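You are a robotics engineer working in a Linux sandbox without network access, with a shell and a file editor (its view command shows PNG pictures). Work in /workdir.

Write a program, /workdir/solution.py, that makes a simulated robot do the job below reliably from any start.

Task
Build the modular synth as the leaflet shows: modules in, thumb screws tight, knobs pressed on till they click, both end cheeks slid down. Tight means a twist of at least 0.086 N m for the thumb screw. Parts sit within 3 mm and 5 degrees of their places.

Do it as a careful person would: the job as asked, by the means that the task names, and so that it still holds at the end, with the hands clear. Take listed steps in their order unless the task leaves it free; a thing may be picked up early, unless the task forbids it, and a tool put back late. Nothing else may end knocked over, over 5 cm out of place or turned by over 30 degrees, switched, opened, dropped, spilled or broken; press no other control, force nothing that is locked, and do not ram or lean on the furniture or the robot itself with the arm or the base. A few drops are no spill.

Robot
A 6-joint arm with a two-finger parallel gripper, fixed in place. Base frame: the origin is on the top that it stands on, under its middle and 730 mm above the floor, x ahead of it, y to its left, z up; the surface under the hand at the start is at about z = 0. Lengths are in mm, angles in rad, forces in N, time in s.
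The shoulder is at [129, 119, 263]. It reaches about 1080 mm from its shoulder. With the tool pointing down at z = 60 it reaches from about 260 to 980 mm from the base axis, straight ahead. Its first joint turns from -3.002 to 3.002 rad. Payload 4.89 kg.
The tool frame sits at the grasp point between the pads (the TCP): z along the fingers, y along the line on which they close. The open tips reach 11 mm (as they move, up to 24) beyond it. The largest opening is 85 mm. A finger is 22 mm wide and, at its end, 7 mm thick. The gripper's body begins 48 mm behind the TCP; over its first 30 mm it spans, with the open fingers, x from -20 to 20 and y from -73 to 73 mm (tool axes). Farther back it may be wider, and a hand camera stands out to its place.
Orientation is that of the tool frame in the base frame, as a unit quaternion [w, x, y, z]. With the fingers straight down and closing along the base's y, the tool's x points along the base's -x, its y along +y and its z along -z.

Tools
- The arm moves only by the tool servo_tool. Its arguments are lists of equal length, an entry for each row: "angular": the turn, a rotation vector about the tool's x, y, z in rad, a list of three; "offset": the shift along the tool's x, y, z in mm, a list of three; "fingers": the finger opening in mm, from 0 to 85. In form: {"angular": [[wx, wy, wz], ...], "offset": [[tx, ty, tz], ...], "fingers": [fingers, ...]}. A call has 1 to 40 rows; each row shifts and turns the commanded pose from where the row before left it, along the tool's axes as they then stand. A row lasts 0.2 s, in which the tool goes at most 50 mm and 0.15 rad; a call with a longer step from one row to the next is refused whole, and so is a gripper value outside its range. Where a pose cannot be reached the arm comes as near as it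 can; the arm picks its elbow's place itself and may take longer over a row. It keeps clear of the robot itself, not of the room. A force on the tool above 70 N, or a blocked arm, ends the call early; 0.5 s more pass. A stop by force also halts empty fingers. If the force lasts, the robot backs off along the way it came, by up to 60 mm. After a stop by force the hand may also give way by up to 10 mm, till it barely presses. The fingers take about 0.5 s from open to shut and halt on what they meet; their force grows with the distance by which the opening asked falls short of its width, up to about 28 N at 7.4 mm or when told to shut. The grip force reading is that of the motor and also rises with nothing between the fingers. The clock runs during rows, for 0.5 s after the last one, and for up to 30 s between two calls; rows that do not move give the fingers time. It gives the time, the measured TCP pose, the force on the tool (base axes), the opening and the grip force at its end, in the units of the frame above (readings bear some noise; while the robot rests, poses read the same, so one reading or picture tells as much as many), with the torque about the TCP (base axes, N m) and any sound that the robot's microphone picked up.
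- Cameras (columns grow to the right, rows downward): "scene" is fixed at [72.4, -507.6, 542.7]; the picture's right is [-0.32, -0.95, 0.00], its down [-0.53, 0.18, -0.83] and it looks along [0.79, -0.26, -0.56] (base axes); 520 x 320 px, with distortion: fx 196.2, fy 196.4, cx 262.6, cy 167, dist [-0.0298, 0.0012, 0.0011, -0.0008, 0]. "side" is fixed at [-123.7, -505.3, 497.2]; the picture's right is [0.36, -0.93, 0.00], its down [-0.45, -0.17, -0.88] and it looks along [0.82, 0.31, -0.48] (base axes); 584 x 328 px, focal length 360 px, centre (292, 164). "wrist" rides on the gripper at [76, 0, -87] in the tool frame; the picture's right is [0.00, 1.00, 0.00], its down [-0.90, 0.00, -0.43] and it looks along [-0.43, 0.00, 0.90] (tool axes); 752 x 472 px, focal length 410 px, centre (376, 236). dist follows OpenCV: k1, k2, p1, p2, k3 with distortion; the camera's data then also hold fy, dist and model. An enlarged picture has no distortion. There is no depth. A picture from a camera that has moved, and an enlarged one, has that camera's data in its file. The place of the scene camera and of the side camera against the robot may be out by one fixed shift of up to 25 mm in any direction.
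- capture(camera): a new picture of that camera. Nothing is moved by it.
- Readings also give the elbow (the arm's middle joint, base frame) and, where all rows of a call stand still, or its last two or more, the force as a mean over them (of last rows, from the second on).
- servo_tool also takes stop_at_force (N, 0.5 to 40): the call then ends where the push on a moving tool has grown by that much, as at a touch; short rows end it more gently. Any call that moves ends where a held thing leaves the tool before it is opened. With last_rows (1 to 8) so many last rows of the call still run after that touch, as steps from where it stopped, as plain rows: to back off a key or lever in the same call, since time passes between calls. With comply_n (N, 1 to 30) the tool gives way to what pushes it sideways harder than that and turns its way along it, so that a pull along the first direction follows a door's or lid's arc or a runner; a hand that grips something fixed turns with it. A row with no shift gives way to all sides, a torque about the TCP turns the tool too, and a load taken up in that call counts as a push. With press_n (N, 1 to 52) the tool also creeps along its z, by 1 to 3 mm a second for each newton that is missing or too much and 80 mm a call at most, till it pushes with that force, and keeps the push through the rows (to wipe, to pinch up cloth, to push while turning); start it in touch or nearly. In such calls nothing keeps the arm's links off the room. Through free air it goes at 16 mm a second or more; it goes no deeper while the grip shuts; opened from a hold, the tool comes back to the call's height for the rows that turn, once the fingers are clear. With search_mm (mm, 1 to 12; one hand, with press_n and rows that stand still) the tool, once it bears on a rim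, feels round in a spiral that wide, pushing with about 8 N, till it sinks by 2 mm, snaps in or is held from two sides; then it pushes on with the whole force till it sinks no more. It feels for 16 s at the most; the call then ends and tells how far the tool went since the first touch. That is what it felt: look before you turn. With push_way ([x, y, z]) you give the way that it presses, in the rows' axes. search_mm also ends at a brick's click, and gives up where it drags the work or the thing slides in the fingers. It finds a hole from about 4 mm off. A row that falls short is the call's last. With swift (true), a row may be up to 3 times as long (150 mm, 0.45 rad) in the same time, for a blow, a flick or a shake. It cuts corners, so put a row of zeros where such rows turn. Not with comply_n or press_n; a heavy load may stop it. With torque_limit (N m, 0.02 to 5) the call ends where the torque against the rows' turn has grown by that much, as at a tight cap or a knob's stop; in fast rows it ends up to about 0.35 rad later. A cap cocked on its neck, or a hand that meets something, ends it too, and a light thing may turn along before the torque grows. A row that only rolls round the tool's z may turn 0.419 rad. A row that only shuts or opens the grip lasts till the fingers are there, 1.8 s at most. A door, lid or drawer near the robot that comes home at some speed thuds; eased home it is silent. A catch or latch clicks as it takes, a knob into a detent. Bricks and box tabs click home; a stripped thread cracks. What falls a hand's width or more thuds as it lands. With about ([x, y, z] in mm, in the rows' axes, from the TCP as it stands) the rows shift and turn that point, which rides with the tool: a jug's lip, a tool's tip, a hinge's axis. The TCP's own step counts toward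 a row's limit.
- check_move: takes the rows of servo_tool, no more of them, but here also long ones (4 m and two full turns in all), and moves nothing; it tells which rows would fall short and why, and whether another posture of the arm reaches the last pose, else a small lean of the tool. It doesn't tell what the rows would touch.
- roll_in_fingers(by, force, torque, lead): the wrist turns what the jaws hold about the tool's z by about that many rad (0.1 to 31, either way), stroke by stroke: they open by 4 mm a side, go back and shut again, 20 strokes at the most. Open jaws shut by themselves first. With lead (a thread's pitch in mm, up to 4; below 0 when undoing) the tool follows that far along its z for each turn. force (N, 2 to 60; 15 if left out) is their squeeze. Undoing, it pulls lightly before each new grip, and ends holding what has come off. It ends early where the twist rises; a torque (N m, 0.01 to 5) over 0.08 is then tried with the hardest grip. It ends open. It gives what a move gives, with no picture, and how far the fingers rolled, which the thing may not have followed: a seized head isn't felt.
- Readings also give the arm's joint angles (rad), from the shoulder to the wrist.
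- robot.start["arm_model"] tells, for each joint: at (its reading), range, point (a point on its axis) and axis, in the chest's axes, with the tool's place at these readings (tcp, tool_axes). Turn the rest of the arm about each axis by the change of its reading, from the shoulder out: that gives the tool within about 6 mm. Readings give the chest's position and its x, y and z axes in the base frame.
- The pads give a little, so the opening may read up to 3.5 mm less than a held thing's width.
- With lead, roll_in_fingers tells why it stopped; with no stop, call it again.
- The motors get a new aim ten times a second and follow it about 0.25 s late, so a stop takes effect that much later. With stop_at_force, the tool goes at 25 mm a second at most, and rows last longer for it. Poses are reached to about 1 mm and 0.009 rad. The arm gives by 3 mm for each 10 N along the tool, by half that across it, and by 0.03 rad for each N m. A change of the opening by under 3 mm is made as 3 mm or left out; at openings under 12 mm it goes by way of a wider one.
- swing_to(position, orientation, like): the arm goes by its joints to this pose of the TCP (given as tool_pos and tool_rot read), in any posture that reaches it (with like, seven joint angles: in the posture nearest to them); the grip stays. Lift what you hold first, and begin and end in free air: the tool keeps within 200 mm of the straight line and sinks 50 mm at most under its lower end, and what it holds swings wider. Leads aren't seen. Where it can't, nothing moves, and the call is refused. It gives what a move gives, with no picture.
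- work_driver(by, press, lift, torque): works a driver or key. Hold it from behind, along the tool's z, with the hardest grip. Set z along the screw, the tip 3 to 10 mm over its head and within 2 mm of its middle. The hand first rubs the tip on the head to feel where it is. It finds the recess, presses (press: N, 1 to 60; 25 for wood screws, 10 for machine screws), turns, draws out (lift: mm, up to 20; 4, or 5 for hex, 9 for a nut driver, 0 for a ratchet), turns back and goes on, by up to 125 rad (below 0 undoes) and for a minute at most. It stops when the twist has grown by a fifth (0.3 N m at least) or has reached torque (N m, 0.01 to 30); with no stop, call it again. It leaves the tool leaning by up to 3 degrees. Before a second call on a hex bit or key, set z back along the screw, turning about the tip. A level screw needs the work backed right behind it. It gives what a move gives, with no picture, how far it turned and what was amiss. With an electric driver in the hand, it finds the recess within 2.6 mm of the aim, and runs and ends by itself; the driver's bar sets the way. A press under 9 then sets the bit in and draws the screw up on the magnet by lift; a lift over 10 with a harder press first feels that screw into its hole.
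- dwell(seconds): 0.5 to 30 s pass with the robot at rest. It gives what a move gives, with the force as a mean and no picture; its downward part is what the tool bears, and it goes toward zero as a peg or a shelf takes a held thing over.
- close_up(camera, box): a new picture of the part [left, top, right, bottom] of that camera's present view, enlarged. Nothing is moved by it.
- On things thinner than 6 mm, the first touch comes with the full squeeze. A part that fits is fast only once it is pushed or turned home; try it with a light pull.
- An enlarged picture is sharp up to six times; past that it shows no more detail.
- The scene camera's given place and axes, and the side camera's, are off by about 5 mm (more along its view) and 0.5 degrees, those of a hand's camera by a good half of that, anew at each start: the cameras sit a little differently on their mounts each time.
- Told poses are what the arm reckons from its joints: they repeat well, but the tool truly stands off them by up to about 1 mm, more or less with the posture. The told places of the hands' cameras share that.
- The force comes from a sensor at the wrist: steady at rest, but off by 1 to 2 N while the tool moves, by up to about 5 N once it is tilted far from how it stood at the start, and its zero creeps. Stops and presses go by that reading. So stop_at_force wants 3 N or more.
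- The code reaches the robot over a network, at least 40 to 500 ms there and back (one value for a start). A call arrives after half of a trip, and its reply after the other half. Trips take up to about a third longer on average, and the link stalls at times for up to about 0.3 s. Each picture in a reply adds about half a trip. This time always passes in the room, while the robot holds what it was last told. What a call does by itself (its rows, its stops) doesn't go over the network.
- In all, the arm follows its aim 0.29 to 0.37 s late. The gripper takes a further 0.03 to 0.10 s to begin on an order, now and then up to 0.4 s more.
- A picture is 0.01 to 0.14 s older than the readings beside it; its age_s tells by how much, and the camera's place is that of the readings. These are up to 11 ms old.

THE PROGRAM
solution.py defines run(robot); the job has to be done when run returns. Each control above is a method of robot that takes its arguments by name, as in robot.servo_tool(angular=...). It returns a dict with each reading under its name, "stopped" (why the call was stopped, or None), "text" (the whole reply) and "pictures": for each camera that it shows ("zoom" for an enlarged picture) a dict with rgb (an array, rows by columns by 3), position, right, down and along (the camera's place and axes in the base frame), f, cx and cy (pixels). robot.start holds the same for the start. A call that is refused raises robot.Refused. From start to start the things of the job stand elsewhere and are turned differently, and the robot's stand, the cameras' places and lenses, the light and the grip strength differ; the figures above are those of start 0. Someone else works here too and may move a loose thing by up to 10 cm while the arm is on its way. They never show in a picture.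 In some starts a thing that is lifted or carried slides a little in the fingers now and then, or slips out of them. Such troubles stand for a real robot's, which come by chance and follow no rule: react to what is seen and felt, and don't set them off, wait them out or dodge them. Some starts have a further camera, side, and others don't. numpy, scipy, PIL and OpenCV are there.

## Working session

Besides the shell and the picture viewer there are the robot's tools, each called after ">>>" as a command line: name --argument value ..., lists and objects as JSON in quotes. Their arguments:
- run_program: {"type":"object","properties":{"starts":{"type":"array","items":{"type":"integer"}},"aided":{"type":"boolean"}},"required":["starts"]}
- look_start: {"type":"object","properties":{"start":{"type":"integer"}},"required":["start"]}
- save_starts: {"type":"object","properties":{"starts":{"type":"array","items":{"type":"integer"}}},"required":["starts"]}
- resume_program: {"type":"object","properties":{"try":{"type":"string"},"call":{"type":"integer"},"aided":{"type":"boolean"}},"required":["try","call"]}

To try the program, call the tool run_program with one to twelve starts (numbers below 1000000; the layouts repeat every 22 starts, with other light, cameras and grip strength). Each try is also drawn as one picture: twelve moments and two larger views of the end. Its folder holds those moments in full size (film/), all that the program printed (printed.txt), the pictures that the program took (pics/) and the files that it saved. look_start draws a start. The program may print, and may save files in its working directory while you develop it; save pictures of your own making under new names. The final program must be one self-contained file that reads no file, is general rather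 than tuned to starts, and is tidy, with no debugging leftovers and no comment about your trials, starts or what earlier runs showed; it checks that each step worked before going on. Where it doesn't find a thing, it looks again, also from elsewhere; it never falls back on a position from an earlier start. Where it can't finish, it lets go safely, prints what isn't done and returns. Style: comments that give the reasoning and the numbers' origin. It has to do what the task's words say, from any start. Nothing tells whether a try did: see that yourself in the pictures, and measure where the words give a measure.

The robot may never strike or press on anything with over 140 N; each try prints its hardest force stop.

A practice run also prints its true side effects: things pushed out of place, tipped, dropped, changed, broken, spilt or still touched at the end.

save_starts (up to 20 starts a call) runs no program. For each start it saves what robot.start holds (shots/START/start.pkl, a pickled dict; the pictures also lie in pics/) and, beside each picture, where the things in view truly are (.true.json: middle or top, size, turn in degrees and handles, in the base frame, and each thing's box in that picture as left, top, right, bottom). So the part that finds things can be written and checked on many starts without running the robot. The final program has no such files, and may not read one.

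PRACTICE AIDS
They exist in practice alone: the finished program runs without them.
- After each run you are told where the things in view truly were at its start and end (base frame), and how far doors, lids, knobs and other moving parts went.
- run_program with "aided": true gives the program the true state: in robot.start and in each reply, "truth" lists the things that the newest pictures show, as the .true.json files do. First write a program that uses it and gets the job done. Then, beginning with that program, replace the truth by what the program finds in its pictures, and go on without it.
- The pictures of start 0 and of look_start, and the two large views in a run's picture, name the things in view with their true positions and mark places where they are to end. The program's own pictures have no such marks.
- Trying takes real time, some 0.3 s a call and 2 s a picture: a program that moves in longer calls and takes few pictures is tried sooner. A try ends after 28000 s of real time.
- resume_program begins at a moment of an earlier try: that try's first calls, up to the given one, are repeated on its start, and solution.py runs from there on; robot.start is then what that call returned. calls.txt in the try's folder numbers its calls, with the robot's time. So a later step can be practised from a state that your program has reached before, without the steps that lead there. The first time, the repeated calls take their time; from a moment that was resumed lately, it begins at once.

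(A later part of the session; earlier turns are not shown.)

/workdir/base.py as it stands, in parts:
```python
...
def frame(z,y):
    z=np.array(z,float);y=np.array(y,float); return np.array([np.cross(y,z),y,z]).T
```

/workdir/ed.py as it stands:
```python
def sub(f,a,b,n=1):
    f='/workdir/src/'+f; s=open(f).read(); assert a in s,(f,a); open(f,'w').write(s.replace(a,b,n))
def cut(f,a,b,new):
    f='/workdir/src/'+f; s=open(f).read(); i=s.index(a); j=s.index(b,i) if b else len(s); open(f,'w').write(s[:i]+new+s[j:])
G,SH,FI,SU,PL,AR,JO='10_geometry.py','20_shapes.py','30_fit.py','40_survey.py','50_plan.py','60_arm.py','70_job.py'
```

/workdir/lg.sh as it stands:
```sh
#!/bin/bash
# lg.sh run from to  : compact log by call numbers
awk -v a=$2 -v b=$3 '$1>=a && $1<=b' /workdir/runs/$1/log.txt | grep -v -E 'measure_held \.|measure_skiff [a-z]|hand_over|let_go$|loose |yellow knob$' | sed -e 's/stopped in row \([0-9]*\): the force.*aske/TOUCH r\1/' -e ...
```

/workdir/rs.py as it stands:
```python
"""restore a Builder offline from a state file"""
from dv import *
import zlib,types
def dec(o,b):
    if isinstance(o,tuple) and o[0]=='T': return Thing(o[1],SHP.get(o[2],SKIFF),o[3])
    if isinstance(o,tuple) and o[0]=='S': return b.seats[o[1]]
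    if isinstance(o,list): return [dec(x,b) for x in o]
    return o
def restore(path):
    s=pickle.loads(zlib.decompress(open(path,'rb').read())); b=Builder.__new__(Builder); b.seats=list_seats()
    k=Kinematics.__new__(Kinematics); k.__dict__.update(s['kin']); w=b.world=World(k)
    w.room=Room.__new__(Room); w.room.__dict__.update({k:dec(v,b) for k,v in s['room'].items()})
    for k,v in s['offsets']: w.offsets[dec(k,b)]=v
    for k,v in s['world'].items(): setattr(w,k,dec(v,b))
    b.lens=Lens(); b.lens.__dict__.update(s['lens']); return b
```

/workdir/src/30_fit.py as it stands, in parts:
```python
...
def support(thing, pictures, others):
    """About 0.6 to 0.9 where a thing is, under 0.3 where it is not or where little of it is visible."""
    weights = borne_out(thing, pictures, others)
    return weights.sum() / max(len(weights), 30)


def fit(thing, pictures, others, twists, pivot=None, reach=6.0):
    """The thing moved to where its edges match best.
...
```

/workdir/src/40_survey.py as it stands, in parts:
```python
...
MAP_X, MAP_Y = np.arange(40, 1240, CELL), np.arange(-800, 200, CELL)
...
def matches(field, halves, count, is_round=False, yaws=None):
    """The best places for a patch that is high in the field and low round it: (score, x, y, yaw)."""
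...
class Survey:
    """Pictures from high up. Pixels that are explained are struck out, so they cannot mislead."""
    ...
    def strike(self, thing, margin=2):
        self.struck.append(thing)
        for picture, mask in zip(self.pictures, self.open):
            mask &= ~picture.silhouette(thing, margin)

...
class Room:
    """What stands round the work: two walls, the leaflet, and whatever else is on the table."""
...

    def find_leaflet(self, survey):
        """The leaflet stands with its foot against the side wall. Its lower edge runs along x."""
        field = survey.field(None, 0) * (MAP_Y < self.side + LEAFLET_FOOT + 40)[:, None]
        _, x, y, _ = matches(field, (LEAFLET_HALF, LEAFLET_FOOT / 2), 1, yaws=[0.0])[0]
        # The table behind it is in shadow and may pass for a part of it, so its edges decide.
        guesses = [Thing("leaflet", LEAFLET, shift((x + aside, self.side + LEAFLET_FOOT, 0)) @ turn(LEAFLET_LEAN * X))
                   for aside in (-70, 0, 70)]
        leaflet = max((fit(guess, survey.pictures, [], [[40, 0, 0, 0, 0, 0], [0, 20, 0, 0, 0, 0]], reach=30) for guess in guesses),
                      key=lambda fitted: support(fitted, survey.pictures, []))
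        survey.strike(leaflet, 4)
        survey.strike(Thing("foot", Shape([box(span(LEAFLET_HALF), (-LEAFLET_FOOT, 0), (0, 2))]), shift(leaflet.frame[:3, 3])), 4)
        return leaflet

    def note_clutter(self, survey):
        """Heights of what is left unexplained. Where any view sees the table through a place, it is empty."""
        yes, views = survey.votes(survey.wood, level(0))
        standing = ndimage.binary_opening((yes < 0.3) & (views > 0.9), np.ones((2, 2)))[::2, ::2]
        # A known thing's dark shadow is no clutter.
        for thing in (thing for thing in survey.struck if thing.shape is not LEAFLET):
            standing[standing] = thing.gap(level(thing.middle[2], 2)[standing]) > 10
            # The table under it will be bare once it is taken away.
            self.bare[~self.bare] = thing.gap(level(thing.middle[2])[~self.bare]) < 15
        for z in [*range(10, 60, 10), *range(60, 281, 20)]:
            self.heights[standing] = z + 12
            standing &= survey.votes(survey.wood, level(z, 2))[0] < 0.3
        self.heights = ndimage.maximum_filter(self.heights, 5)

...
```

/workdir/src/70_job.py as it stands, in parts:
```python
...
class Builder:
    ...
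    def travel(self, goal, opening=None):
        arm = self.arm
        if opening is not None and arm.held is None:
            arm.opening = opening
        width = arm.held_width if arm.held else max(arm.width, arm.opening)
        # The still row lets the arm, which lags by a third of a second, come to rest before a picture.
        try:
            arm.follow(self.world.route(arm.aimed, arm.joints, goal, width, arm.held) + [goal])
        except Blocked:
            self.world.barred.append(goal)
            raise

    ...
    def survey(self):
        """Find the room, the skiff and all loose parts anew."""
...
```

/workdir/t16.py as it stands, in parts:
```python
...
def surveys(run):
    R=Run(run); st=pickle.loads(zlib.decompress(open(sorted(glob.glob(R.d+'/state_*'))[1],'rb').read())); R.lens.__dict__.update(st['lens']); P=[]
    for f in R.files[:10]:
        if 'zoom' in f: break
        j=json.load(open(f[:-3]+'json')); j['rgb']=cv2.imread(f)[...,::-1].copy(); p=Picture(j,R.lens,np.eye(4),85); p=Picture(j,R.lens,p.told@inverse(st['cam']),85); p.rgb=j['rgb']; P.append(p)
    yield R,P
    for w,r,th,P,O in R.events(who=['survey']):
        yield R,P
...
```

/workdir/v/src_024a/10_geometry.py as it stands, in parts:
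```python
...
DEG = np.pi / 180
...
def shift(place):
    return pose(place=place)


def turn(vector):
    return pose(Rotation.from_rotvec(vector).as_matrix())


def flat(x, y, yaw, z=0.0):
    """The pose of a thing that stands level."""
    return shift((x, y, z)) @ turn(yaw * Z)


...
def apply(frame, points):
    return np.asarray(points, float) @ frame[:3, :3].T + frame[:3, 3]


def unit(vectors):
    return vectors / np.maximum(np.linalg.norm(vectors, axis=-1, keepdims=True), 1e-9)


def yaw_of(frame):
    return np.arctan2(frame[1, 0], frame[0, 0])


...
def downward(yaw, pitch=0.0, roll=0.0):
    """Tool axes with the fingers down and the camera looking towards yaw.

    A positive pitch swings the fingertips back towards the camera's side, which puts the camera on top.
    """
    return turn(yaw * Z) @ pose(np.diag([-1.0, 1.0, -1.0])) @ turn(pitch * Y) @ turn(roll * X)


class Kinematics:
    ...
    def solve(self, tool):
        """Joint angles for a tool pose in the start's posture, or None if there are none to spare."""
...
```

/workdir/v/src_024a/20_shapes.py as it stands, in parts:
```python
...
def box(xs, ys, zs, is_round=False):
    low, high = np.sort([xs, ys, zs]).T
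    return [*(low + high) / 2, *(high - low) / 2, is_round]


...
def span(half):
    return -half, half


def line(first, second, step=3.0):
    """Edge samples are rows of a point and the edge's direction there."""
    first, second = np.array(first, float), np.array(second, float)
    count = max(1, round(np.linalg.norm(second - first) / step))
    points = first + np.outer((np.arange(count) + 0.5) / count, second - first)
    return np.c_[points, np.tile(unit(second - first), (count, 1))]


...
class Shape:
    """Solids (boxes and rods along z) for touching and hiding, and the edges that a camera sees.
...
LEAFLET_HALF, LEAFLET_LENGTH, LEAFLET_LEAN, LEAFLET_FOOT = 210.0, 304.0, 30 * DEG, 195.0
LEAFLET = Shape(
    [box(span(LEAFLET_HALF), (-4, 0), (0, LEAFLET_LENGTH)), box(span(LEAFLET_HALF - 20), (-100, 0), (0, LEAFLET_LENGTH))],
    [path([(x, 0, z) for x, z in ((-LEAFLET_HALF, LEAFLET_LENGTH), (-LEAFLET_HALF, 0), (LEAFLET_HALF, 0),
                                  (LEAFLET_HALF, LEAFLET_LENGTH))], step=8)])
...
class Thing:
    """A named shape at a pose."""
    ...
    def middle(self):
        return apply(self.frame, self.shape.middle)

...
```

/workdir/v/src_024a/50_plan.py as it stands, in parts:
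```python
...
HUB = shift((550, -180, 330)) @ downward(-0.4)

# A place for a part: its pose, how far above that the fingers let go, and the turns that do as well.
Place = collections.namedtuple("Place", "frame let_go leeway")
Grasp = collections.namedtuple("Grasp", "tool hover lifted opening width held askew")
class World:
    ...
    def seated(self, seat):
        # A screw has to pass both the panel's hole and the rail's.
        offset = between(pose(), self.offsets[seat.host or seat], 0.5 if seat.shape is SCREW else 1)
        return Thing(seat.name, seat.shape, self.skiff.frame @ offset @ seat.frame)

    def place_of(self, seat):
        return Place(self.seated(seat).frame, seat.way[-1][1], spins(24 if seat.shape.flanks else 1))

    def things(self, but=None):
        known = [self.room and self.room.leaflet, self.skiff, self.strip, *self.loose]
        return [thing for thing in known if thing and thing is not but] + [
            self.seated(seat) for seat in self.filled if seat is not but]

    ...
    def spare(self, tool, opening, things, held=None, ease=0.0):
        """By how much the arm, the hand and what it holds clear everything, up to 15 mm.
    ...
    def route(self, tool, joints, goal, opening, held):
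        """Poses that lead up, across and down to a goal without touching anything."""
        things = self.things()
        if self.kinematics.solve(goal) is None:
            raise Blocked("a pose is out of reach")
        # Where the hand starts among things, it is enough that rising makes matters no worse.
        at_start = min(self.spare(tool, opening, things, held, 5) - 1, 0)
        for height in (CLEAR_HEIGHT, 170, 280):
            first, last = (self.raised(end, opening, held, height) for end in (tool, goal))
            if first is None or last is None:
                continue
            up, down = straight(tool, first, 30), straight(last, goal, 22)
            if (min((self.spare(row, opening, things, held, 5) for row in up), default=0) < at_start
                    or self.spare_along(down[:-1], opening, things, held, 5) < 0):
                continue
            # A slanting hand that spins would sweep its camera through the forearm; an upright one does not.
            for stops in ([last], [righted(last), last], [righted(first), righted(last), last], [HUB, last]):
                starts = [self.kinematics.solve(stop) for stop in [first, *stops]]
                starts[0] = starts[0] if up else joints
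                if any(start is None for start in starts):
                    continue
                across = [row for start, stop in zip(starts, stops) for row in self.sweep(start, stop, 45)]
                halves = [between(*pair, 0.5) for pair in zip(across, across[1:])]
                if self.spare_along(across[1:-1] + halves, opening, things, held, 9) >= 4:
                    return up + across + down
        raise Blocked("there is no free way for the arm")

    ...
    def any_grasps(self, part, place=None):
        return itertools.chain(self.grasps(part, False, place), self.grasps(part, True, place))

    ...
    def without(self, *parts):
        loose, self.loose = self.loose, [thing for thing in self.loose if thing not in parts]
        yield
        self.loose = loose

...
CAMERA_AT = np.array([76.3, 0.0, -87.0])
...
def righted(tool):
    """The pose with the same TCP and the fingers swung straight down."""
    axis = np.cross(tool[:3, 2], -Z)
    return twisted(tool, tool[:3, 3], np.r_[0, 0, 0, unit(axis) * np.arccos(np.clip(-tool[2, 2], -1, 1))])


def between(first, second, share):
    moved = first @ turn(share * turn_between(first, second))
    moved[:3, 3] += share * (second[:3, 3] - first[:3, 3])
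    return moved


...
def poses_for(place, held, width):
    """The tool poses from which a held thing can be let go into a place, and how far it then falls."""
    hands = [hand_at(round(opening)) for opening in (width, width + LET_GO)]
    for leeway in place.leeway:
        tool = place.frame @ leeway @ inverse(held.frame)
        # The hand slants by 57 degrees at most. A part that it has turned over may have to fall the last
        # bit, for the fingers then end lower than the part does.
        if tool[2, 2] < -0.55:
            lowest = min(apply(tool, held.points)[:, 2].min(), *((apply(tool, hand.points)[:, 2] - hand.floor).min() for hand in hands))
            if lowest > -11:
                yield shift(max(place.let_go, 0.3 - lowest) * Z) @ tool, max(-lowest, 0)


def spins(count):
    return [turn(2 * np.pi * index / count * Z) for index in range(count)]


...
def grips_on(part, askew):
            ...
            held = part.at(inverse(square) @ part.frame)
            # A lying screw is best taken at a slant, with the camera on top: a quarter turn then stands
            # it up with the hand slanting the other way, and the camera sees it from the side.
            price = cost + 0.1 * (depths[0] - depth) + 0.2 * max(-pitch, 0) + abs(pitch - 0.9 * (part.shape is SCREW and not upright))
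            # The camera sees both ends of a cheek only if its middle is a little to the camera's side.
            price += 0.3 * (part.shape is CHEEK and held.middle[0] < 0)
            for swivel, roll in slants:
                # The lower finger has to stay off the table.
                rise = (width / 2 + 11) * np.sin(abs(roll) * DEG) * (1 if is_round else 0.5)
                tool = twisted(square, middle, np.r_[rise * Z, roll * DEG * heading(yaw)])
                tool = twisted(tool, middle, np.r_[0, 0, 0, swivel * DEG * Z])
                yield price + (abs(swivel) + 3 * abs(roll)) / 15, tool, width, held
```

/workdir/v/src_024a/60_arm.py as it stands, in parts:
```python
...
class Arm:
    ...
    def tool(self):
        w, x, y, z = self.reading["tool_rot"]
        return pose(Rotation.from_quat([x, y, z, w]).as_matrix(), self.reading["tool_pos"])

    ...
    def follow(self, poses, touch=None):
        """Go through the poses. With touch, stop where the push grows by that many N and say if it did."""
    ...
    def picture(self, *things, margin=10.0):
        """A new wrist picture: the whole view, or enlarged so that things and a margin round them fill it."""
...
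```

View /workdir/v/a.png

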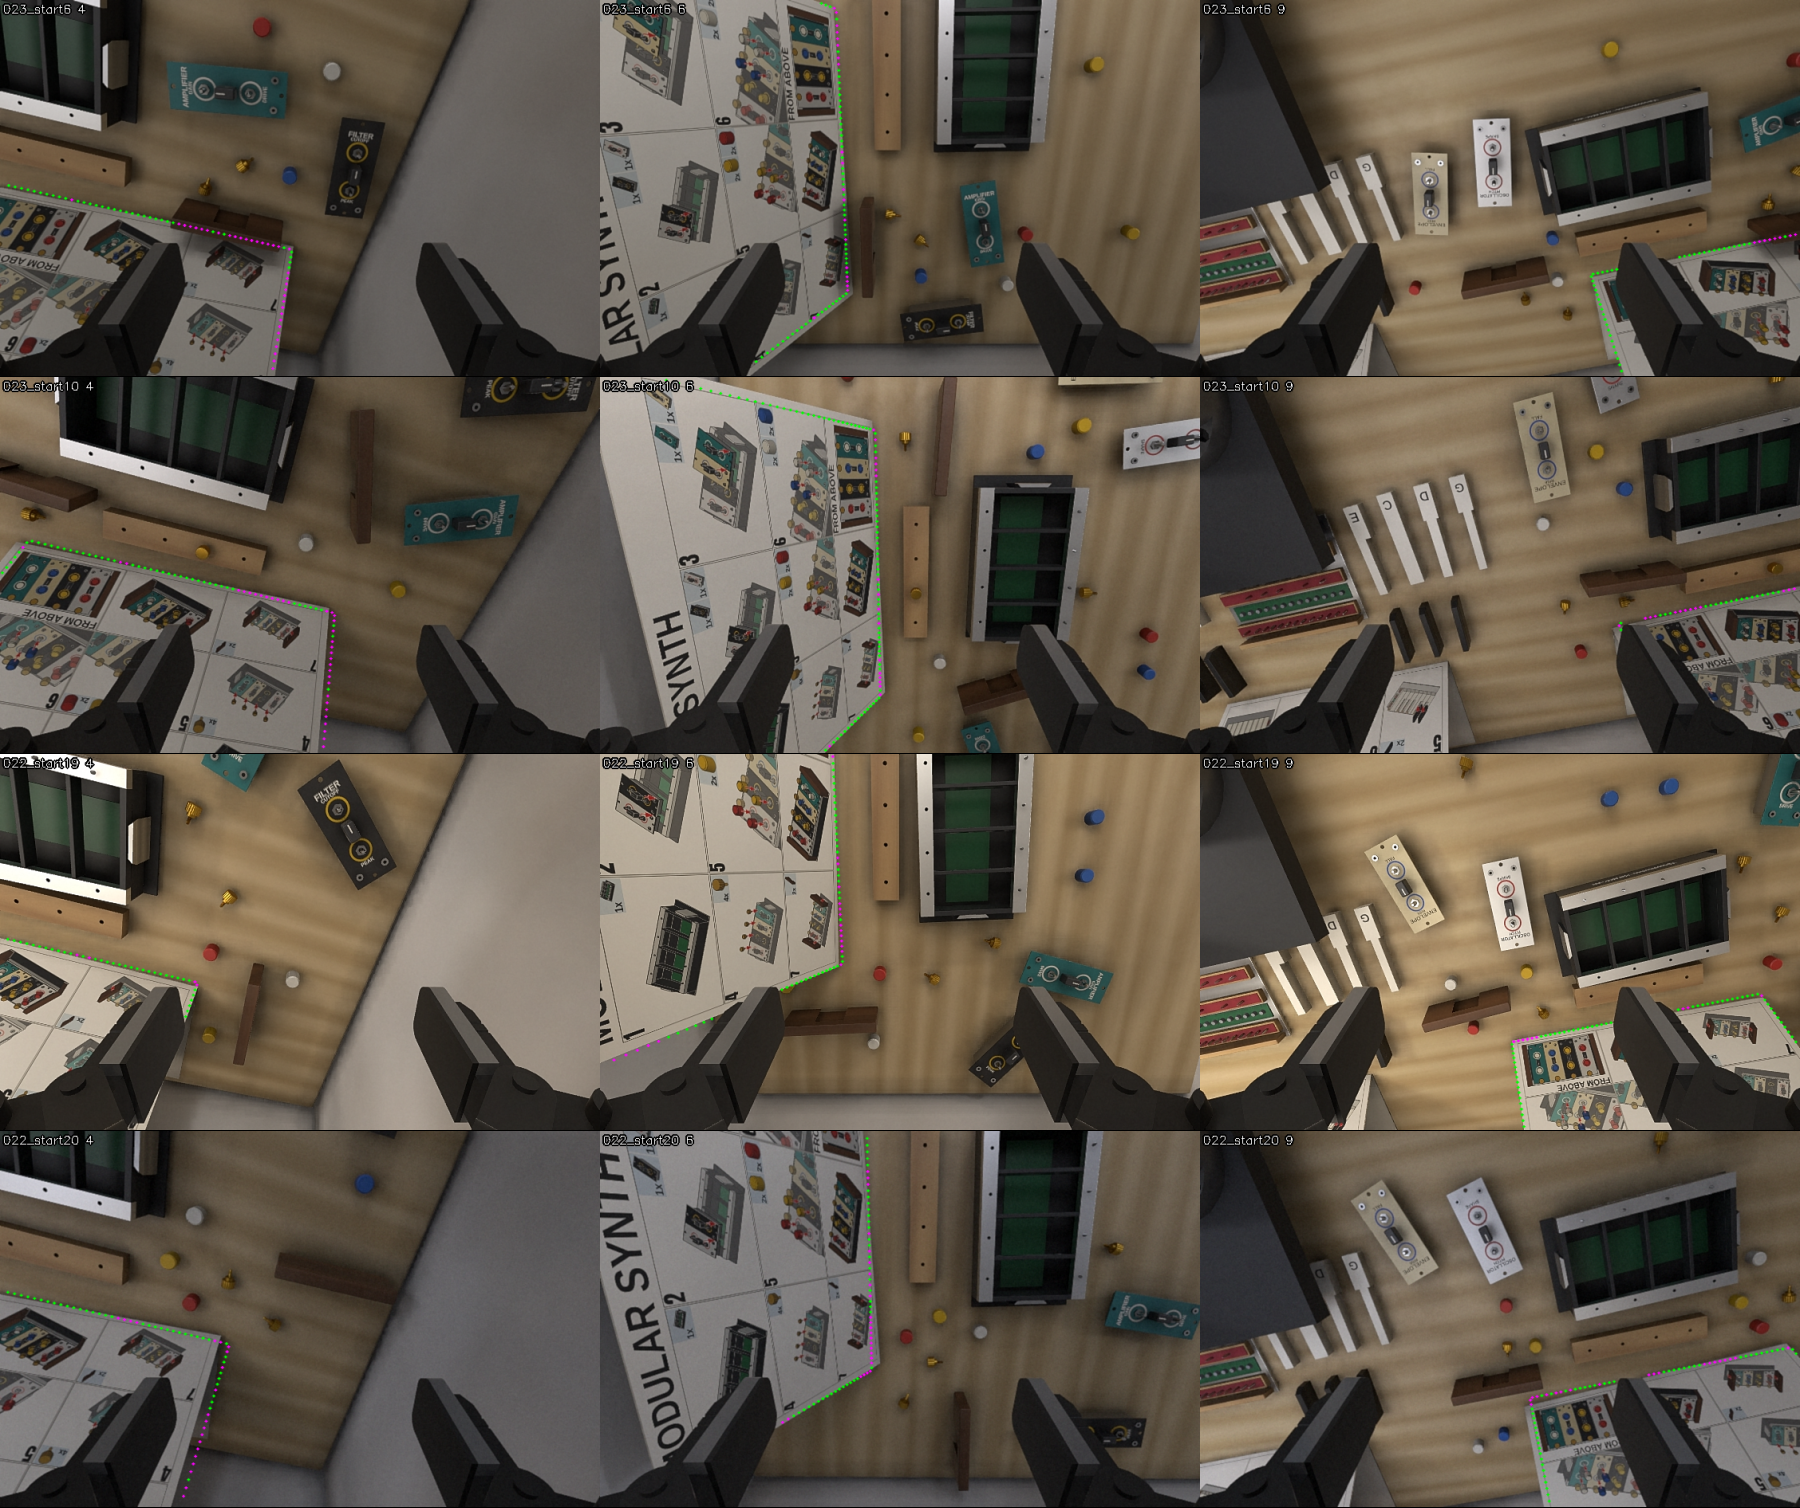

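```bash
cd /workdir && cat > /tmp/e.py <<'EOF'
from ed import *
cut(SU,'''    def find_leaflet(self, survey):''','    def note_clutter','''    def find_leaflet(self, survey):
        """The leaflet stands with its foot near the side wall. Its lower edge runs nearly along x."""
        field = survey.field(None, 0) * (MAP_Y < self.side + LEAFLET_FOOT + 40)[:, None]
        _, x, y, _ = matches(field, (LEAFLET_HALF, LEAFLET_FOOT / 2), 1, yaws=[0.0])[0]
        # The table behind it is in shadow and may pass for a part of it, so its edges decide.
        guesses = [Thing("leaflet", LEAFLET, flat(x + aside, self.side + LEAFLET_FOOT, 0) @ turn(LEAFLET_LEAN * X)) for aside in (-70, 0, 70)]
        twists = [[40, 0, 0, 0, 0, 0], [0, 20, 0, 0, 0, 0], [0, 0, 0, 0, 0, 0.07]]
        leaflet = max((fit(guess, survey.pictures, [], twists, guess.frame[:3, 3], reach=30) for guess in guesses),
                      key=lambda fitted: support(fitted, survey.pictures, []))
        survey.strike(leaflet, 4)
        survey.strike(Thing("foot", Shape([box(span(LEAFLET_HALF), (-LEAFLET_FOOT, 0), (0, 2))]), leaflet.frame @ turn(-LEAFLET_LEAN * X)), 4)
        return leaflet

''')
EOF
./py /tmp/e.py
cat > /tmp/t.py <<'EOF'
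from t16 import *
for run in sys.argv[1:]:
    o=[]
    for R,P in itertools.islice(surveys(run),4):
        S=Survey(P); room=Room(S); f=room.leaflet; o.append(f"{room.side:.0f} {f.frame[:2,3].round()} {yaw_of(f.frame)/DEG:.1f} {support(f,P,[]):.2f}")
    print(run,' | '.join(o),flush=True)
EOF
(./py /tmp/t.py $(cd runs; ls -d 023_*) > /tmp/o1 &  ./py /tmp/t.py $(cd runs; ls -d 022_*) > /tmp/o2; wait); cat /tmp/o1 /tmp/o2
```

```text
023_start1 -696 [ 710. -499.] 0.4 0.61 | -696 [ 708. -499.] -0.1 0.69 | -696 [ 709. -498.] -0.5 0.63 | -696 [ 710. -501.] -0.0 0.70
023_start10 -644 [ 724. -437.] 1.8 0.65 | -644 [ 724. -438.] 1.7 0.67
023_start11 -644 [ 626. -453.] -0.4 0.63 | -644 [ 627. -453.] -0.4 0.64
023_start12 -644 [ 561. -446.] 0.0 0.72
023_start2 -696 [ 610. -498.] -0.1 0.70 | -696 [ 610. -495.] -0.1 0.68 | -696 [ 609. -500.] -0.2 0.78
023_start3 -696 [ 662. -497.] 0.2 0.70
023_start4 -646 [ 610. -447.] 0.1 0.63
023_start5 -646 [ 609. -447.] 0.5 0.67 | -646 [ 610. -448.] 0.2 0.64 | -646 [ 609. -448.] -0.1 0.68 | -644 [ 610. -447.] 0.2 0.66
023_start6 -694 [ 687. -483.] 1.8 0.72 | -694 [ 687. -483.] 1.6 0.72 | -696 [ 686. -482.] 1.7 0.66 | -694 [ 687. -483.] 1.7 0.74
023_start7 -646 [ 660. -447.] 0.4 0.72
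023_start8 -694 [ 610. -497.] 0.0 0.75 | -694 [ 610. -497.] 0.1 0.75 | -694 [ 609. -497.] 0.0 0.76 | -694 [ 610. -497.] -0.0 0.81
023_start9 -644 [ 560. -444.] 0.4 0.67 | -644 [ 561. -446.] 0.2 0.75 | -646 [ 561. -443.] -0.1 0.66 | -644 [ 561. -445.] 0.4 0.59
022_start13 -646 [ 663. -453.] 1.0 0.69 | -644 [ 663. -453.] 0.5 0.68 | -644 [ 662. -449.] 0.9 0.69 | -646 [ 664. -452.] 0.6 0.67
022_start14 -694 [ 537. -496.] 1.6 0.66 | -696 [ 537. -497.] 1.1 0.69 | -696 [ 545. -498.] 1.1 0.68 | -694 [ 537. -496.] 1.6 0.74
022_start15 -644 [ 610. -444.] 0.2 0.69 | -644 [ 610. -444.] 0.2 0.66 | -644 [ 610. -445.] 0.3 0.68
022_start16 -694 [ 603. -493.] 0.2 0.68 | -696 [ 602. -489.] 0.2 0.70 | -696 [ 602. -492.] 0.1 0.63 | -694 [ 603. -494.] 0.3 0.74
022_start17 -696 [ 592. -474.] 0.9 0.66 | -696 [ 594. -475.] 0.9 0.58
022_start18 -646 [ 611. -446.] 0.2 0.70 | -646 [ 612. -447.] 0.2 0.58 | -646 [ 611. -445.] 0.1 0.68 | -646 [ 611. -446.] 0.4 0.68
022_start19 -694 [ 551. -488.] -1.4 0.76 | -694 [ 551. -489.] -1.4 0.80 | -694 [ 551. -488.] -1.4 0.75 | -694 [ 551. -489.] -1.4 0.79
022_start20 -646 [ 577. -442.] 3.4 0.67 | -646 [ 576. -439.] 3.3 0.69 | -646 [ 576. -441.] 3.2 0.67 | -646 [ 577. -443.] 3.6 0.61
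```

```bash
cd /workdir && grep '!!!\|ODD' runs/023_start*/log.txt | cut -c6-170; cat t15.py; ls runs/023_start5
```

```text
023_start1/log.txt:  57 p23     150      !!! Lost the fingers closed to 0 mm on the filter, not to 12
023_start1/log.txt: 294 p92    1369      !!! Lost the fingers closed to 0 mm on the red knob, not to 19
023_start1/log.txt: 539 p169   1950    !!! Lost no cheek was found that the hand can get at
023_start1/log.txt: 564 p181   2002    !!! Lost no cheek was found that the hand can get at
023_start1/log.txt: 589 p193   2054    !!! Lost no cheek was found that the hand can get at
023_start10/log.txt: 461 p137   1705    !!! Lost no cheek was found that the hand can get at
023_start11/log.txt: 251 p72    1018    !!! Lost the screw left the fingers
023_start11/log.txt: 254 p73    1026    ODD thumb screw [450.0, -37.0, 12.0] 150.0 180
023_start11/log.txt: 285 p85    1105     ODD thumb screw [599.0, 1.0, 12.0] -4.0 180
023_start2/log.txt: 242 p68     846    !!! Trouble the thumb screw of the envelope does not go in
023_start2/log.txt: 245 p69     855    ODD thumb screw [250.0, -94.0, 357.0] 159.0 68
023_start2/log.txt: 247 p70     858    ODD thumb screw [429.0, -95.0, 355.0] 159.0 68
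023_start2/log.txt: 249 p71     861    ODD thumb screw [608.0, -95.0, 354.0] 159.0 68
023_start2/log.txt: 251 p72     863    ODD thumb screw [821.0, -76.0, 304.0] 161.0 51
023_start2/log.txt: 253 p73     867    ODD thumb screw [777.0, -225.0, 287.0] 85.0 57
023_start2/log.txt: 255 p74     871    ODD thumb screw [781.0, -375.0, 305.0] 160.0 51
023_start2/log.txt: 257 p75     874    ODD thumb screw [598.0, -365.0, 356.0] 159.0 68
023_start2/log.txt: 259 p76     877    ODD thumb screw [418.0, -365.0, 357.0] 159.0 68
023_start2/log.txt: 261 p77     880    ODD thumb screw [239.0, -364.0, 356.0] 159.0 68
023_start2/log.txt: 263 p78     884    ODD thumb screw [319.0, -134.0, 361.0] 57.0 62
023_start2/log.txt: 336 p91    1045    !!! Trouble the thumb screw of the envelope does not go in
023_start2/log.txt: 339 p92    1054    ODD thumb screw [319.0, -179.0, 358.0] 98.0 68
023_start2/log.txt: 341 p93    1057    ODD thumb screw [499.0, -179.0, 356.0] 99.0 68
023_start2/log.txt: 343 p94    1059    ODD thumb screw [679.0, -179.0, 356.0] 99.0 68
023_start2/log.txt: 345 p95    1062    ODD thumb screw [889.0, -165.0, 306.0] 113.0 51
023_start2/log.txt: 347 p96    1066    ODD thumb screw [838.0, -296.0, 288.0] 35.0 56
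023_start2/log.txt: 349 p97    1070    ODD thumb screw [669.0, -449.0, 355.0] 99.0 68
023_start2/log.txt: 351 p98    1072    ODD thumb screw [488.0, -449.0, 356.0] 99.0 68
023_start2/log.txt: 353 p99    1075    ODD thumb screw [309.0, -449.0, 355.0] 99.0 68
023_start2/log.txt: 355 p100   1080    ODD thumb screw [384.0, -201.0, 362.0] 1.0 62
023_start5/log.txt:  51 p22     117      !!! Blocked there is no free way for the arm
023_start5/log.txt:  74 p33     176      !!! Blocked there is no free way for the arm
023_start5/log.txt:  95 p43     229      !!! Blocked there is no free way for the arm
023_start5/log.txt: 118 p54     285      !!! Blocked there is no free way for the arm
023_start6/log.txt:  98 p33     243     !!! Lost the fingers closed to 0 mm on the envelope, not to 12
023_start6/log.txt: 213 p68     679    !!! Lost the screw left the fingers
023_start6/log.txt: 216 p69     687    ODD thumb screw [563.0, -79.0, 6.0] -17.0 65
023_start6/log.txt: 241 p79     750      !!! Lost the screw left the fingers
023_start6/log.txt: 244 p80     757    ODD thumb screw [371.0, -44.0, 12.0] 75.0 180
023_start6/log.txt: 314 p101   1077     ODD thumb screw [416.0, -78.0, 12.0] -4.0 180
023_start6/log.txt: 359 p112   1332     ODD thumb screw [465.0, -343.0, 106.0] 66.0 25
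023_start6/log.txt: 609 p185   1984    !!! Lost no cheek was found that the hand can get at
023_start6/log.txt: 634 p197   2036    !!! Lost no cheek was found that the hand can get at
023_start8/log.txt:  93 p35     224     !!! Lost the fingers closed to 0 mm on the amplifier, not to 12
023_start8/log.txt: 212 p66     475    !!! Trouble the thumb screw of the oscillator does not go in
023_start8/log.txt: 215 p67     483    ODD thumb screw [318.0, -179.0, 356.0] -160.0 67
023_start8/log.txt: 217 p68     485    ODD thumb screw [499.0, -178.0, 356.0] -161.0 67
023_start8/log.txt: 219 p69     488    ODD thumb screw [679.0, -179.0, 356.0] -161.0 67
023_start8/log.txt: 221 p70     491    ODD thumb screw [889.0, -165.0, 307.0] -175.0 50
023_start8/log.txt: 223 p71     494    ODD thumb screw [839.0, -296.0, 289.0] 115.0 56
023_start8/log.txt: 225 p72     498    ODD thumb screw [669.0, -449.0, 357.0] -160.0 68
023_start8/log.txt: 227 p73     501    ODD thumb screw [489.0, -449.0, 356.0] -160.0 68
023_start8/log.txt: 229 p74     504    ODD thumb screw [309.0, -449.0, 357.0] -160.0 68
023_start8/log.txt: 231 p75     508    ODD thumb screw [384.0, -201.0, 361.0] 91.0 62
023_start8/log.txt: 347 p102   1265     !!! Lost the screw left the fingers
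023_start8/log.txt: 506 p150   1762    !!! Lost the blue knob left the fingers
023_start9/log.txt: 125 p44     266     !!! Trouble the screw's tip does not find the panel
023_start9/log.txt: 128 p45     274    ODD thumb screw [250.0, -96.0, 354.0] 28.0 12
023_start9/log.txt: 130 p46     276    ODD thumb screw [430.0, -96.0, 354.0] 28.0 12
023_start9/log.txt: 132 p47     278    ODD thumb screw [610.0, -96.0, 354.0] 28.0 12
023_start9/log.txt: 140 p51     289    ODD thumb screw [599.0, -366.0, 354.0] 28.0 12
023_start9/log.txt: 142 p52     291    ODD thumb screw [419.0, -366.0, 354.0] 28.0 12
023_start9/log.txt: 144 p53     293    ODD thumb screw [239.0, -366.0, 355.0] 28.0 12
023_start9/log.txt: 152 p55     332     ODD thumb screw [797.0, -37.0, 12.0] 13.0 180
023_start9/log.txt: 200 p67     597      !!! Lost the screw left the fingers
023_start9/log.txt: 282 p90     923     ODD thumb screw [808.0, 16.0, 12.0] -143.0 180
023_start9/log.txt: 293 p92     957     ODD thumb screw [805.0, 17.0, 12.0] 61.0 180
023_start9/log.txt: 309 p95    1006     !!! Lost the screw left the fingers
from t7 import *
W=world_of(5); seats=list_seats()
part=next(p for p in W.loose if p.middle[1]<-530); W.loose=[p for p in W.loose if p.shape is not MODULE and (p.shape is not SCREW or p is part)]
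others=W.things(but=part); L=W.room.leaflet
def detail(tool,width):
    h=hand_at(round(width)); pts=apply(tool,h.points); j=W.kinematics.solve(tool); u,f,w=W.arm_balls(j); b=np.vstack([f,w])
    g=L.gap(pts)-h.room; gb=L.gap(b)-BALL; fl=pts[:,2]-h.floor; cl=pts[:,2]-W.room.height(pts)-h.room
    return min(g.min(),gb.min(),fl.min()),f'leaf hand {g.min():.1f} at {h.points[g.argmin()]} balls {gb.min():.1f} #{gb.argmin()} floor {fl.min():.1f} clutter {cl.min():.1f} part {(part.gap(pts)-h.room).min():.1f} bend {j[2]:.2f}'
res=[]
for askew in (0,1):
    for cost,tool,width,held in grips_on(part,askew):
        if W.kinematics.solve(tool) is not None: res.append((*detail(tool,width+6),askew,width,tool))
res.sort(key=lambda r:-r[0])
for r in res[:8]: print(round(r[0],1),r[2],r[3],r[4][:3,2],r[4][:3,0],r[1])
print(len(list(W.any_grasps(part))))
for r in res[:2]:
    tool=r[4]; back=-tool[:3,2]
    print([round(W.spare(tool,24+e,others),1) for e in (16,10,6,0)],[round(W.spare(tool,24+e,others+[part]),1) for e in (16,10,6)])
    for way in (unit(back+Z),back,Z): print([round(W.spare(shift(f*way)@tool,34,others+[part]),1) for f in (8,20,35,55,85)],[round(W.spare(shift(UNSEAT*Z+f*way)@tool,24,others),1) for f in (0,15,35,70)])
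gs=list(W.any_grasps(part)); print(len(gs))
spots=W.free_spots(part); print(spots)
for g in gs[:6]:
    so=W.stopovers(SCREW,RESTS[SCREW][0][0],spots)
    print(g.tool[:3,2],g.held.frame[:3,2],len(list(poses_for(so[0],g.held,g.width))),[len(W.ways_to(s,g.held,g.width,others)) for s in so[:8]])
calls.txt
events.pkl
film
film.png
log.txt
pics
printed.txt
solution.py
state_0000_build.pkl
state_0049_build.pkl
state_0168_build.pkl
state_0186_build.pkl
state_0204_build.pkl
state_0231_build.pkl
state_0258_build.pkl
state_0296_build.pkl
state_0340_build.pkl
state_0364_build.pkl
state_0388_build.pkl
state_0412_build.pkl
state_0436_build.pkl
state_0460_build.pkl
state_0484_build.pkl
state_0508_build.pkl
state_0532_build.pkl
state_0552_build.pkl
```

```bash
cd /workdir && ./lg.sh 023_start5 105 215 200 | grep -v '~servo n.. f ->\|best_of\|support\|lens' | head -70
```

```text
 109 p49 254 ~servo n6 f -> [635.1, -365.8, 380.0] w84.8 F[0.6, 0.4, 0.0] 
 111 p50 256 ~servo n6 f -> [455.3, -365.1, 379.3] w84.8 F[0.5, 0.1, 0.6] 
 113 p51 258 ~servo n6 f -> [275.6, -366.2, 379.6] w84.8 F[0.6, 0.3, 0.0] 
 116 p53 262 fetch filter module
 116 p53 262 inspect <filter [ 970.2 -105.9 23.7] yaw 173.8>
 118 p54 285 either_end 0.50 <filter [ 969.9 -105.3 23.7] yaw -6.2> stage 0
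 118 p54 285 -> True <filter [ 969.9 -105.3 23.7] yaw -6.2> TRUE [970.0, -105.0, 24.0] yaw -6.0 tilt 0
 118 p54 285 bring_nearer <filter [ 969.9 -105.3 23.7] yaw -6.2>
 118 p54 285 take <filter [ 969.9 -105.3 23.7] yaw -6.2> grasp(tilt 6 w12 o18 askew True)
 118 p54 285 !!! Blocked there is no free way for the arm
 118 p54 285 withdraw
 119 p54 288 ~servo n7 f12.0 -> [930.4, -102.5, 200.1] w17.6 F[1.0, -0.5, -1.1] 
 119 p54 288 survey
 122 p55 295 ~servo n6 f -> [487.1, -130.2, 379.3] w85.2 F[-0.1, 0.7, 0.6] 
 124 p56 298 ~servo n6 f -> [666.7, -129.9, 379.2] w85.2 F[-0.4, 0.5, 0.7] 
 126 p57 300 ~servo n6 f -> [874.2, -100.1, 331.1] w85.2 F[-0.1, -0.4, 0.2] 
 132 p60 308 ~servo n6 f -> [656.8, -400.6, 380.0] w85.2 F[0.9, 0.6, 0.7] 
 134 p61 311 ~servo n6 f -> [476.8, -400.1, 379.9] w85.2 F[0.4, 0.4, 0.5] 
 136 p62 313 ~servo n6 f -> [297.6, -400.2, 380.0] w85.2 F[0.5, 0.5, 0.6] 
 139 p64 317 fetch filter module
 139 p64 317 inspect <filter [ 970.2 -106. 23.7] yaw 173.8>
 141 p65 342 either_end 0.50 <filter [ 969.9 -105.4 23.7] yaw -6.2> stage 0
 141 p65 342 -> True <filter [ 969.9 -105.4 23.7] yaw -6.2> TRUE [970.0, -105.0, 24.0] yaw -6.0 tilt 0
 141 p65 342 bring_nearer <filter [ 969.9 -105.4 23.7] yaw -6.2>
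 141 p65 342 take <filter [ 969.9 -105.4 23.7] yaw -6.2> grasp(tilt 24 w12 o28 askew True)
 143 p66 349 merit 0.67 in take
 144 p66 354 ~servo n19 f4.0 -> [967.8, -111.2, 56.8] w27.6 F[0.1, 0.1, 1.3] 
 145 p66 356 ~servo n3 f -> [967.8, -111.3, 57.0] w12.0 F[-0.1, 0.2, 1.6] 
 146 p66 358 ~servo n9 f -> [967.6, -111.3, 140.0] w12.0 F[0.0, 0.1, -0.8] 
 146 p66 358 put_down .
 148 p66 370 ~servo n18 f4.0 -> [419.5, 5.7, 57.1] w12.0 F[0.5, 0.2, -0.6] stopped in row 18: the force on the tool changed by as much as was ask
 149 p66 371 ~servo n3 f -> [419.5, 5.7, 57.1] w19.9 F[0.5, 0.0, 0.3] 
 150 p66 373 ~servo n7 f -> [419.1, 5.7, 127.0] w19.9 F[0.4, 0.2, -0.8] 
 150 p66 373 inspect <filter [420. -0.2 23.8] yaw 180.0>
 152 p67 377 either_end 0.61 <filter [419.3 -1.3 23.8] yaw 179.4> stage 0
 152 p67 377 -> True <filter [419.3 -1.3 23.8] yaw 179.4> TRUE [420.0, -1.0, 24.0] yaw 180.0 tilt 0
 152 p67 377 take <filter [419.3 -1.3 23.8] yaw 179.4> grasp(tilt 0 w12 o28 askew False)
 154 p68 381 merit 0.59 in take
 155 p68 385 ~servo n19 f4.0 -> [419.2, -1.4, 55.4] w28.1 F[0.7, 0.2, 0.7] 
 156 p68 387 ~servo n3 f -> [419.3, -1.4, 55.5] w12.0 F[0.7, 0.3, 0.8] 
 157 p68 390 ~servo n9 f -> [419.2, -1.1, 138.9] w12.0 F[0.2, 0.8, -1.8] 
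 157 p68 390 insert filter module
 159 p69 396 fit_held 0.86 moved 1.2 0.2deg
 159 p69 396 held [ 0.6 0.6 55.9] [-0.003, -0.0, -1.0] <filter [ 612.9 -131.4 122.1] yaw 27.3> TRUE [613.0, -131.0, 122.0] yaw 28.0 tilt 0
 159 p69 396 refit filter module .
 159 p69 396 skiff <skiff [ 636.4 -117.3 25.9] yaw 27.7> seat <filter [ 613.7 -129.3 49.6] yaw 27.7>
 159 p69 396 lower filter module (0, 0)
 160 p69 399 ~servo n5 f8.0 -> [614.3, -129.4, 120.4] w12.0 F[0.7, 0.3, -0.3] 
 161 p70 399 fit_held 0.87 moved 0.2 0.1deg
 161 p70 399 held [ 0.7 0.6 56.1] [-0.001, 0.001, -1.0] <filter [ 614. -130.2 88.1] yaw 27.7> TRUE [614.0, -130.0, 88.0] yaw 28.0 tilt 0
 161 p70 399 refit filter module .
 161 p70 399 skiff <skiff [ 636.5 -117.5 25.9] yaw 27.7> seat <filter [ 613.8 -129.5 49.6] yaw 27.7>
 162 p70 401 ~servo n2 f -> [614.1, -129.4, 118.6] w12.0 F[0.6, 0.0, -0.6] 
 163 p70 407 ~servo n28 f10.0 -> [614.2, -129.0, 81.6] w12.0 F[-2.5, 1.4, 7.0] 
 164 p71 407 fit_held 0.83 moved 0.2 0.1deg
 164 p71 407 held [ 0.7 0.5 55.8] [-0.003, 0.001, -1.0] <filter [ 614. -129.7 49.5] yaw 27.8> TRUE [614.0, -129.0, 50.0] yaw 28.0 tilt 0
 164 p71 407 -> True height -0.1
 165 p71 409 ~servo n3 f -> [614.1, -129.1, 79.6] w19.9 F[0.2, 0.0, 0.8] 
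 166 p71 411 ~servo n7 f -> [613.8, -128.9, 149.9] w19.9 F[0.1, 0.3, -0.5] 
 166 p71 411 finish filter module 0
 166 p71 411 measure_seated filter module
 168 p72 416 merit 0.59 in measure_seated
 168 p72 416 -> 0.61 TRUE [614.0, -129.0, 50.0] yaw 28.0 tilt 0
 168 p72 416 build envelope module
 168 p72 416 fetch envelope module
 168 p72 416 inspect <envelope [ 326.8 -188.5 23.8] yaw 3.7>
 169 p72 419 ~servo n7 f -> [338.7, -195.4, 176.5] w85.2 F[0.8, 0.5, -0.2] 
 170 p73 419 either_end 0.69 <envelope [ 326.3 -189. 23.8] yaw -176.3> stage 0
 170 p73 419 -> True <envelope [ 326.3 -189. 23.8] yaw -176.3> TRUE [327.0, -189.0, 24.0] yaw -176.0 tilt 0
 170 p73 419 take <envelope [ 326.3 -189. 23.8] yaw -176.3> grasp(tilt 0 w12 o28 askew False)
```

```bash
cd /workdir && cat > t19.py <<'EOF'
from rs import *
b=restore('runs/023_start5/state_0049_build.pkl'); W=b.world; part=next(p for p in W.loose if p.name=='filter')
views=sorted(W.views(part,250),key=lambda v:-v[2]); home=views[0][0]; o=[]
for g in itertools.islice(W.any_grasps(part),25):
    t0=time.time()
    try: r=len(W.route(home,W.kinematics.solve(home),g.hover,g.opening,None))
    except Blocked: r='NO'
    with W.without(part):
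        try: r2=len(W.route(g.lifted,W.kinematics.solve(g.lifted),shift((420,0,90))@downward(0),g.width,g.held))
        except Blocked: r2='NO'
    o.append(f'{r}/{r2}({W.spare(g.hover,g.opening,W.things()):.1f})')
print(*o)
EOF
./py t19.py
cat > /tmp/e.py <<'EOF'
from ed import *
cut(PL,'''            # A slanting hand that spins''','''                starts = [self.kin''','''            # The way across keeps 4 mm to spare, unless one of its ends has less.
            needed = np.clip(min(self.spare(end, opening, things, held, 9) for end in (first, last)) - 1, 0, 4)
            # A slanting hand that spins would sweep its camera through the forearm; an upright one does not.
            # Near a wall, the hand has room to turn only once it is drawn in.
            for stops in ([last], [righted(last), last], [righted(first), righted(last), last], [HUB, last],
                          [drawn_in(first), drawn_in(last), last], [drawn_in(first), HUB, drawn_in(last), last]):
''')
sub(PL,'held, 9) >= 4:','held, 9) >= needed:')
sub(PL,'''def between(first''','''def drawn_in(tool):
    """The pose a quarter of the way to the hub, without a turn."""
    return shift((HUB - tool)[:3, 3] / 4) @ tool


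def between(first''')
EOF
./py /tmp/e.py; ./py t19.py
```

```text
23/24(3.5) 24/24(1.5) 24/24(1.5) 24/24(3.5) 23/23(0.5) 26/23(0.5) 23/24(0.6) 26/24(0.6) 14/23(8.6) 11/23(8.6) 26/23(1.9) 15/23(12.9) 23/23(1.9) 27/23(2.2) 23/23(2.2) 12/21(9.8) 12/21(9.8) 12/23(12.9) 15/23(15.0) 9/23(4.2) 23/23(4.2) 15/23(3.2) 12/21(11.1) 12/21(8.7) 12/21(8.7)
14/24(3.5) 13/24(1.5) 11/24(1.5) 11/24(3.5) 14/23(0.5) 17/23(0.5) 11/24(0.6) 14/24(0.6) 14/23(8.6) 11/23(8.6) 14/23(1.9) 15/23(12.9) 11/23(1.9) 15/23(2.2) 11/23(2.2) 12/21(9.8) 12/21(9.8) 12/23(12.9) 15/23(15.0) 9/23(4.2) 23/23(4.2) 15/23(3.2) 12/21(11.1) 12/21(8.7) 12/21(8.7)
```

```bash
cd /workdir && sed 's/g.hover,g.opening,None/g.hover,85,None/' t19.py > /tmp/t.py && ./py /tmp/t.py
cat > /tmp/e.py <<'EOF'
from ed import *
cut(JO,'''        width = arm.held_width if arm.held else max''','''        except Blocked:''','''        width = arm.held_width if arm.held else arm.opening
        # Still rows give the fingers time to narrow, and at the end they let the arm, which lags by a
        # third of a second, come to rest before a picture.
        narrowing = [arm.aimed] * 3 if arm.width > width + 10 else []
        try:
            arm.follow(narrowing + self.world.route(arm.aimed, arm.joints, goal, width, arm.held) + [goal])
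''')
# fix 1
sub(PL,'''# A place for a part: its pose, how far above that the fingers let go, and the turns that do as well.
Place = collections.namedtuple("Place", "frame let_go leeway")''','''# A place for a part: its pose, how far above that the fingers let go, the turns that do as well, and
# the sine of the least angle at which the camera has to look down on it.
Place = collections.namedtuple("Place", "frame let_go leeway sight", defaults=[-1.0])''')
sub(PL,'''        return Place(self.seated(seat).frame, seat.way[-1][1], spins(24 if seat.shape.flanks else 1))''','''        # Seen at less than 12 degrees, a hole in a panel shrinks to a line.
        return Place(self.seated(seat).frame, seat.way[-1][1], spins(24 if seat.shape.flanks else 1), np.sin(12 * DEG))''')
sub(PL,'''        if tool[2, 2] < -0.55:''','''        if tool[2, 2] < -0.55 and unit(apply(tool, CAMERA_AT) - place.frame[:3, 3])[2] >= place.sight:''')
# fix 7
sub(PL,'''                rise = (width / 2 + 11) * np.sin(abs(roll) * DEG) * (1 if is_round else 0.5)
''','''                rise = (width / 2 + 11) * np.sin(abs(roll) * DEG)
                rise = max(rise - (middle[2] - depth - 1), 0) if is_round else rise / 2
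''')
EOF
./py /tmp/e.py; ./lg.sh 023_start1 280 296 220
```

```text
23/24(3.5) 20/24(1.5) 24/24(1.5) 24/24(3.5) NO/23(0.5) NO/23(0.5) NO/24(0.6) NO/24(0.6) 23/23(8.6) 11/23(8.6) 26/23(1.9) 15/23(12.9) 23/23(1.9) 27/23(2.2) 23/23(2.2) 12/21(9.8) 12/21(9.8) 12/23(12.9) 15/23(15.0) 23/23(4.2) 23/23(4.2) 27/23(3.2) 12/21(11.1) 12/21(8.7) 12/21(8.7)
 280 p89 1332 refit rear red knob .
 280 p89 1332 support 0.71 in refit
 280 p89 1332 skiff <skiff [ 699.8 -131.4 25.6] yaw 22.6> seat <red knob [ 619.1 -138.1 65.7] yaw 22.7>
 280 p89 1332 merit 0.67 in measure_seated
 280 p89 1332 -> 1.18 TRUE [619.0, -138.0, 67.0] yaw -89.0 tilt 0
 280 p89 1332 press rear red knob 1.18 22
 281 p89 1336 ~servo n10 f -> [619.1, -137.8, 129.5] w0.0 F[0.4, -0.2, 0.3] 
 282 p89 1338 ~servo n5 f4.0 -> [619.9, -138.1, 103.2] w0.0 F[0.8, 0.2, 0.2] 
 283 p89 1342 ~servo n12 f22 -> [619.9, -138.4, 97.7] w0.0 F[-0.1, 0.5, 1.9] stopped in row 12: the force on the tool changed by as much as was ask heard: snap
 284 p89 1344 ~servo n4 f -> [619.2, -138.1, 138.8] w0.0 F[0.7, 0.2, 0.2] 
 284 p89 1344 measure_seated rear red knob
 285 p89 1347 ~servo n10 f -> [540.2, -120.0, 194.8] w85.2 F[-0.1, -0.2, -0.2] 
 286 p90 1347 refit rear red knob .
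 286 p90 1347 support 0.71 in refit
 286 p90 1347 skiff <skiff [ 699.8 -131.7 25.6] yaw 22.4> seat <red knob [ 618.8 -138.2 65.7] yaw 22.7>
 286 p90 1347 merit 0.65 in measure_seated
 286 p90 1347 -> 0.10 TRUE [619.0, -138.0, 66.0] yaw -89.0 tilt 0
 286 p90 1347 build front red knob
 286 p90 1347 fetch front red knob
 286 p90 1347 inspect <red knob [ 982.3 -491.7 8.5] yaw 0.0>
 287 p90 1352 ~servo n16 f -> [909.7, -454.8, 138.1] w85.2 F[-1.0, 0.1, 0.4] 
 288 p91 1352 best_of 0.57 red knob
 288 p91 1352 best_of 0.49 red knob
 288 p91 1352 best_of 0.47 red knob
 288 p91 1352 best_of 0.56 red knob
 288 p91 1352 best_of 0.44 red knob
 288 p91 1352 best_of 0.33 red knob
 288 p91 1352 either_end 0.57 <red knob [ 983.2 -490. 8.5] yaw 0.0> stage 0
 288 p91 1352 -> True <red knob [ 983.2 -490. 8.5] yaw 0.0> TRUE [984.0, -490.0, 9.0] yaw 73.0 tilt 0
 288 p91 1352 bring_nearer <red knob [ 983.2 -490. 8.5] yaw 0.0>
 288 p91 1352 take <red knob [ 983.2 -490. 8.5] yaw 0.0> grasp(tilt 40 w19 o35 askew True)
 289 p91 1357 ~servo n9 f -> [955.0, -463.2, 115.3] w35.5 F[-1.9, -0.3, 0.2] 
 290 p92 1357 merit 0.63 in take
 291 p92 1363 ~servo n19 f4.0 -> [975.6, -485.2, 35.4] w35.5 F[-1.5, -0.8, 0.3] 
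 292 p92 1365 ~servo n3 f -> [975.3, -486.1, 43.1] w0.0 F[-7.6, 0.2, 12.0] 
 293 p92 1367 ~servo n3 f -> [975.4, -486.5, 42.1] w34.8 F[-1.4, -0.5, 0.1] 
 294 p92 1369 ~servo n5 f -> [955.4, -462.2, 108.7] w34.8 F[-1.5, -0.9, -0.1] 
 294 p92 1369 !!! Lost the fingers closed to 0 mm on the red knob, not to 19
 294 p92 1369 withdraw
 295 p92 1373 ~servo n15 f12.0 -> [955.7, -463.0, 178.8] w34.8 F[-1.5, -0.4, 0.2] 
 295 p92 1373 survey
 296 p92 1378 ~servo n20 f -> [325.5, -183.8, 379.7] w85.2 F[1.3, 0.2, 0.6] 
```

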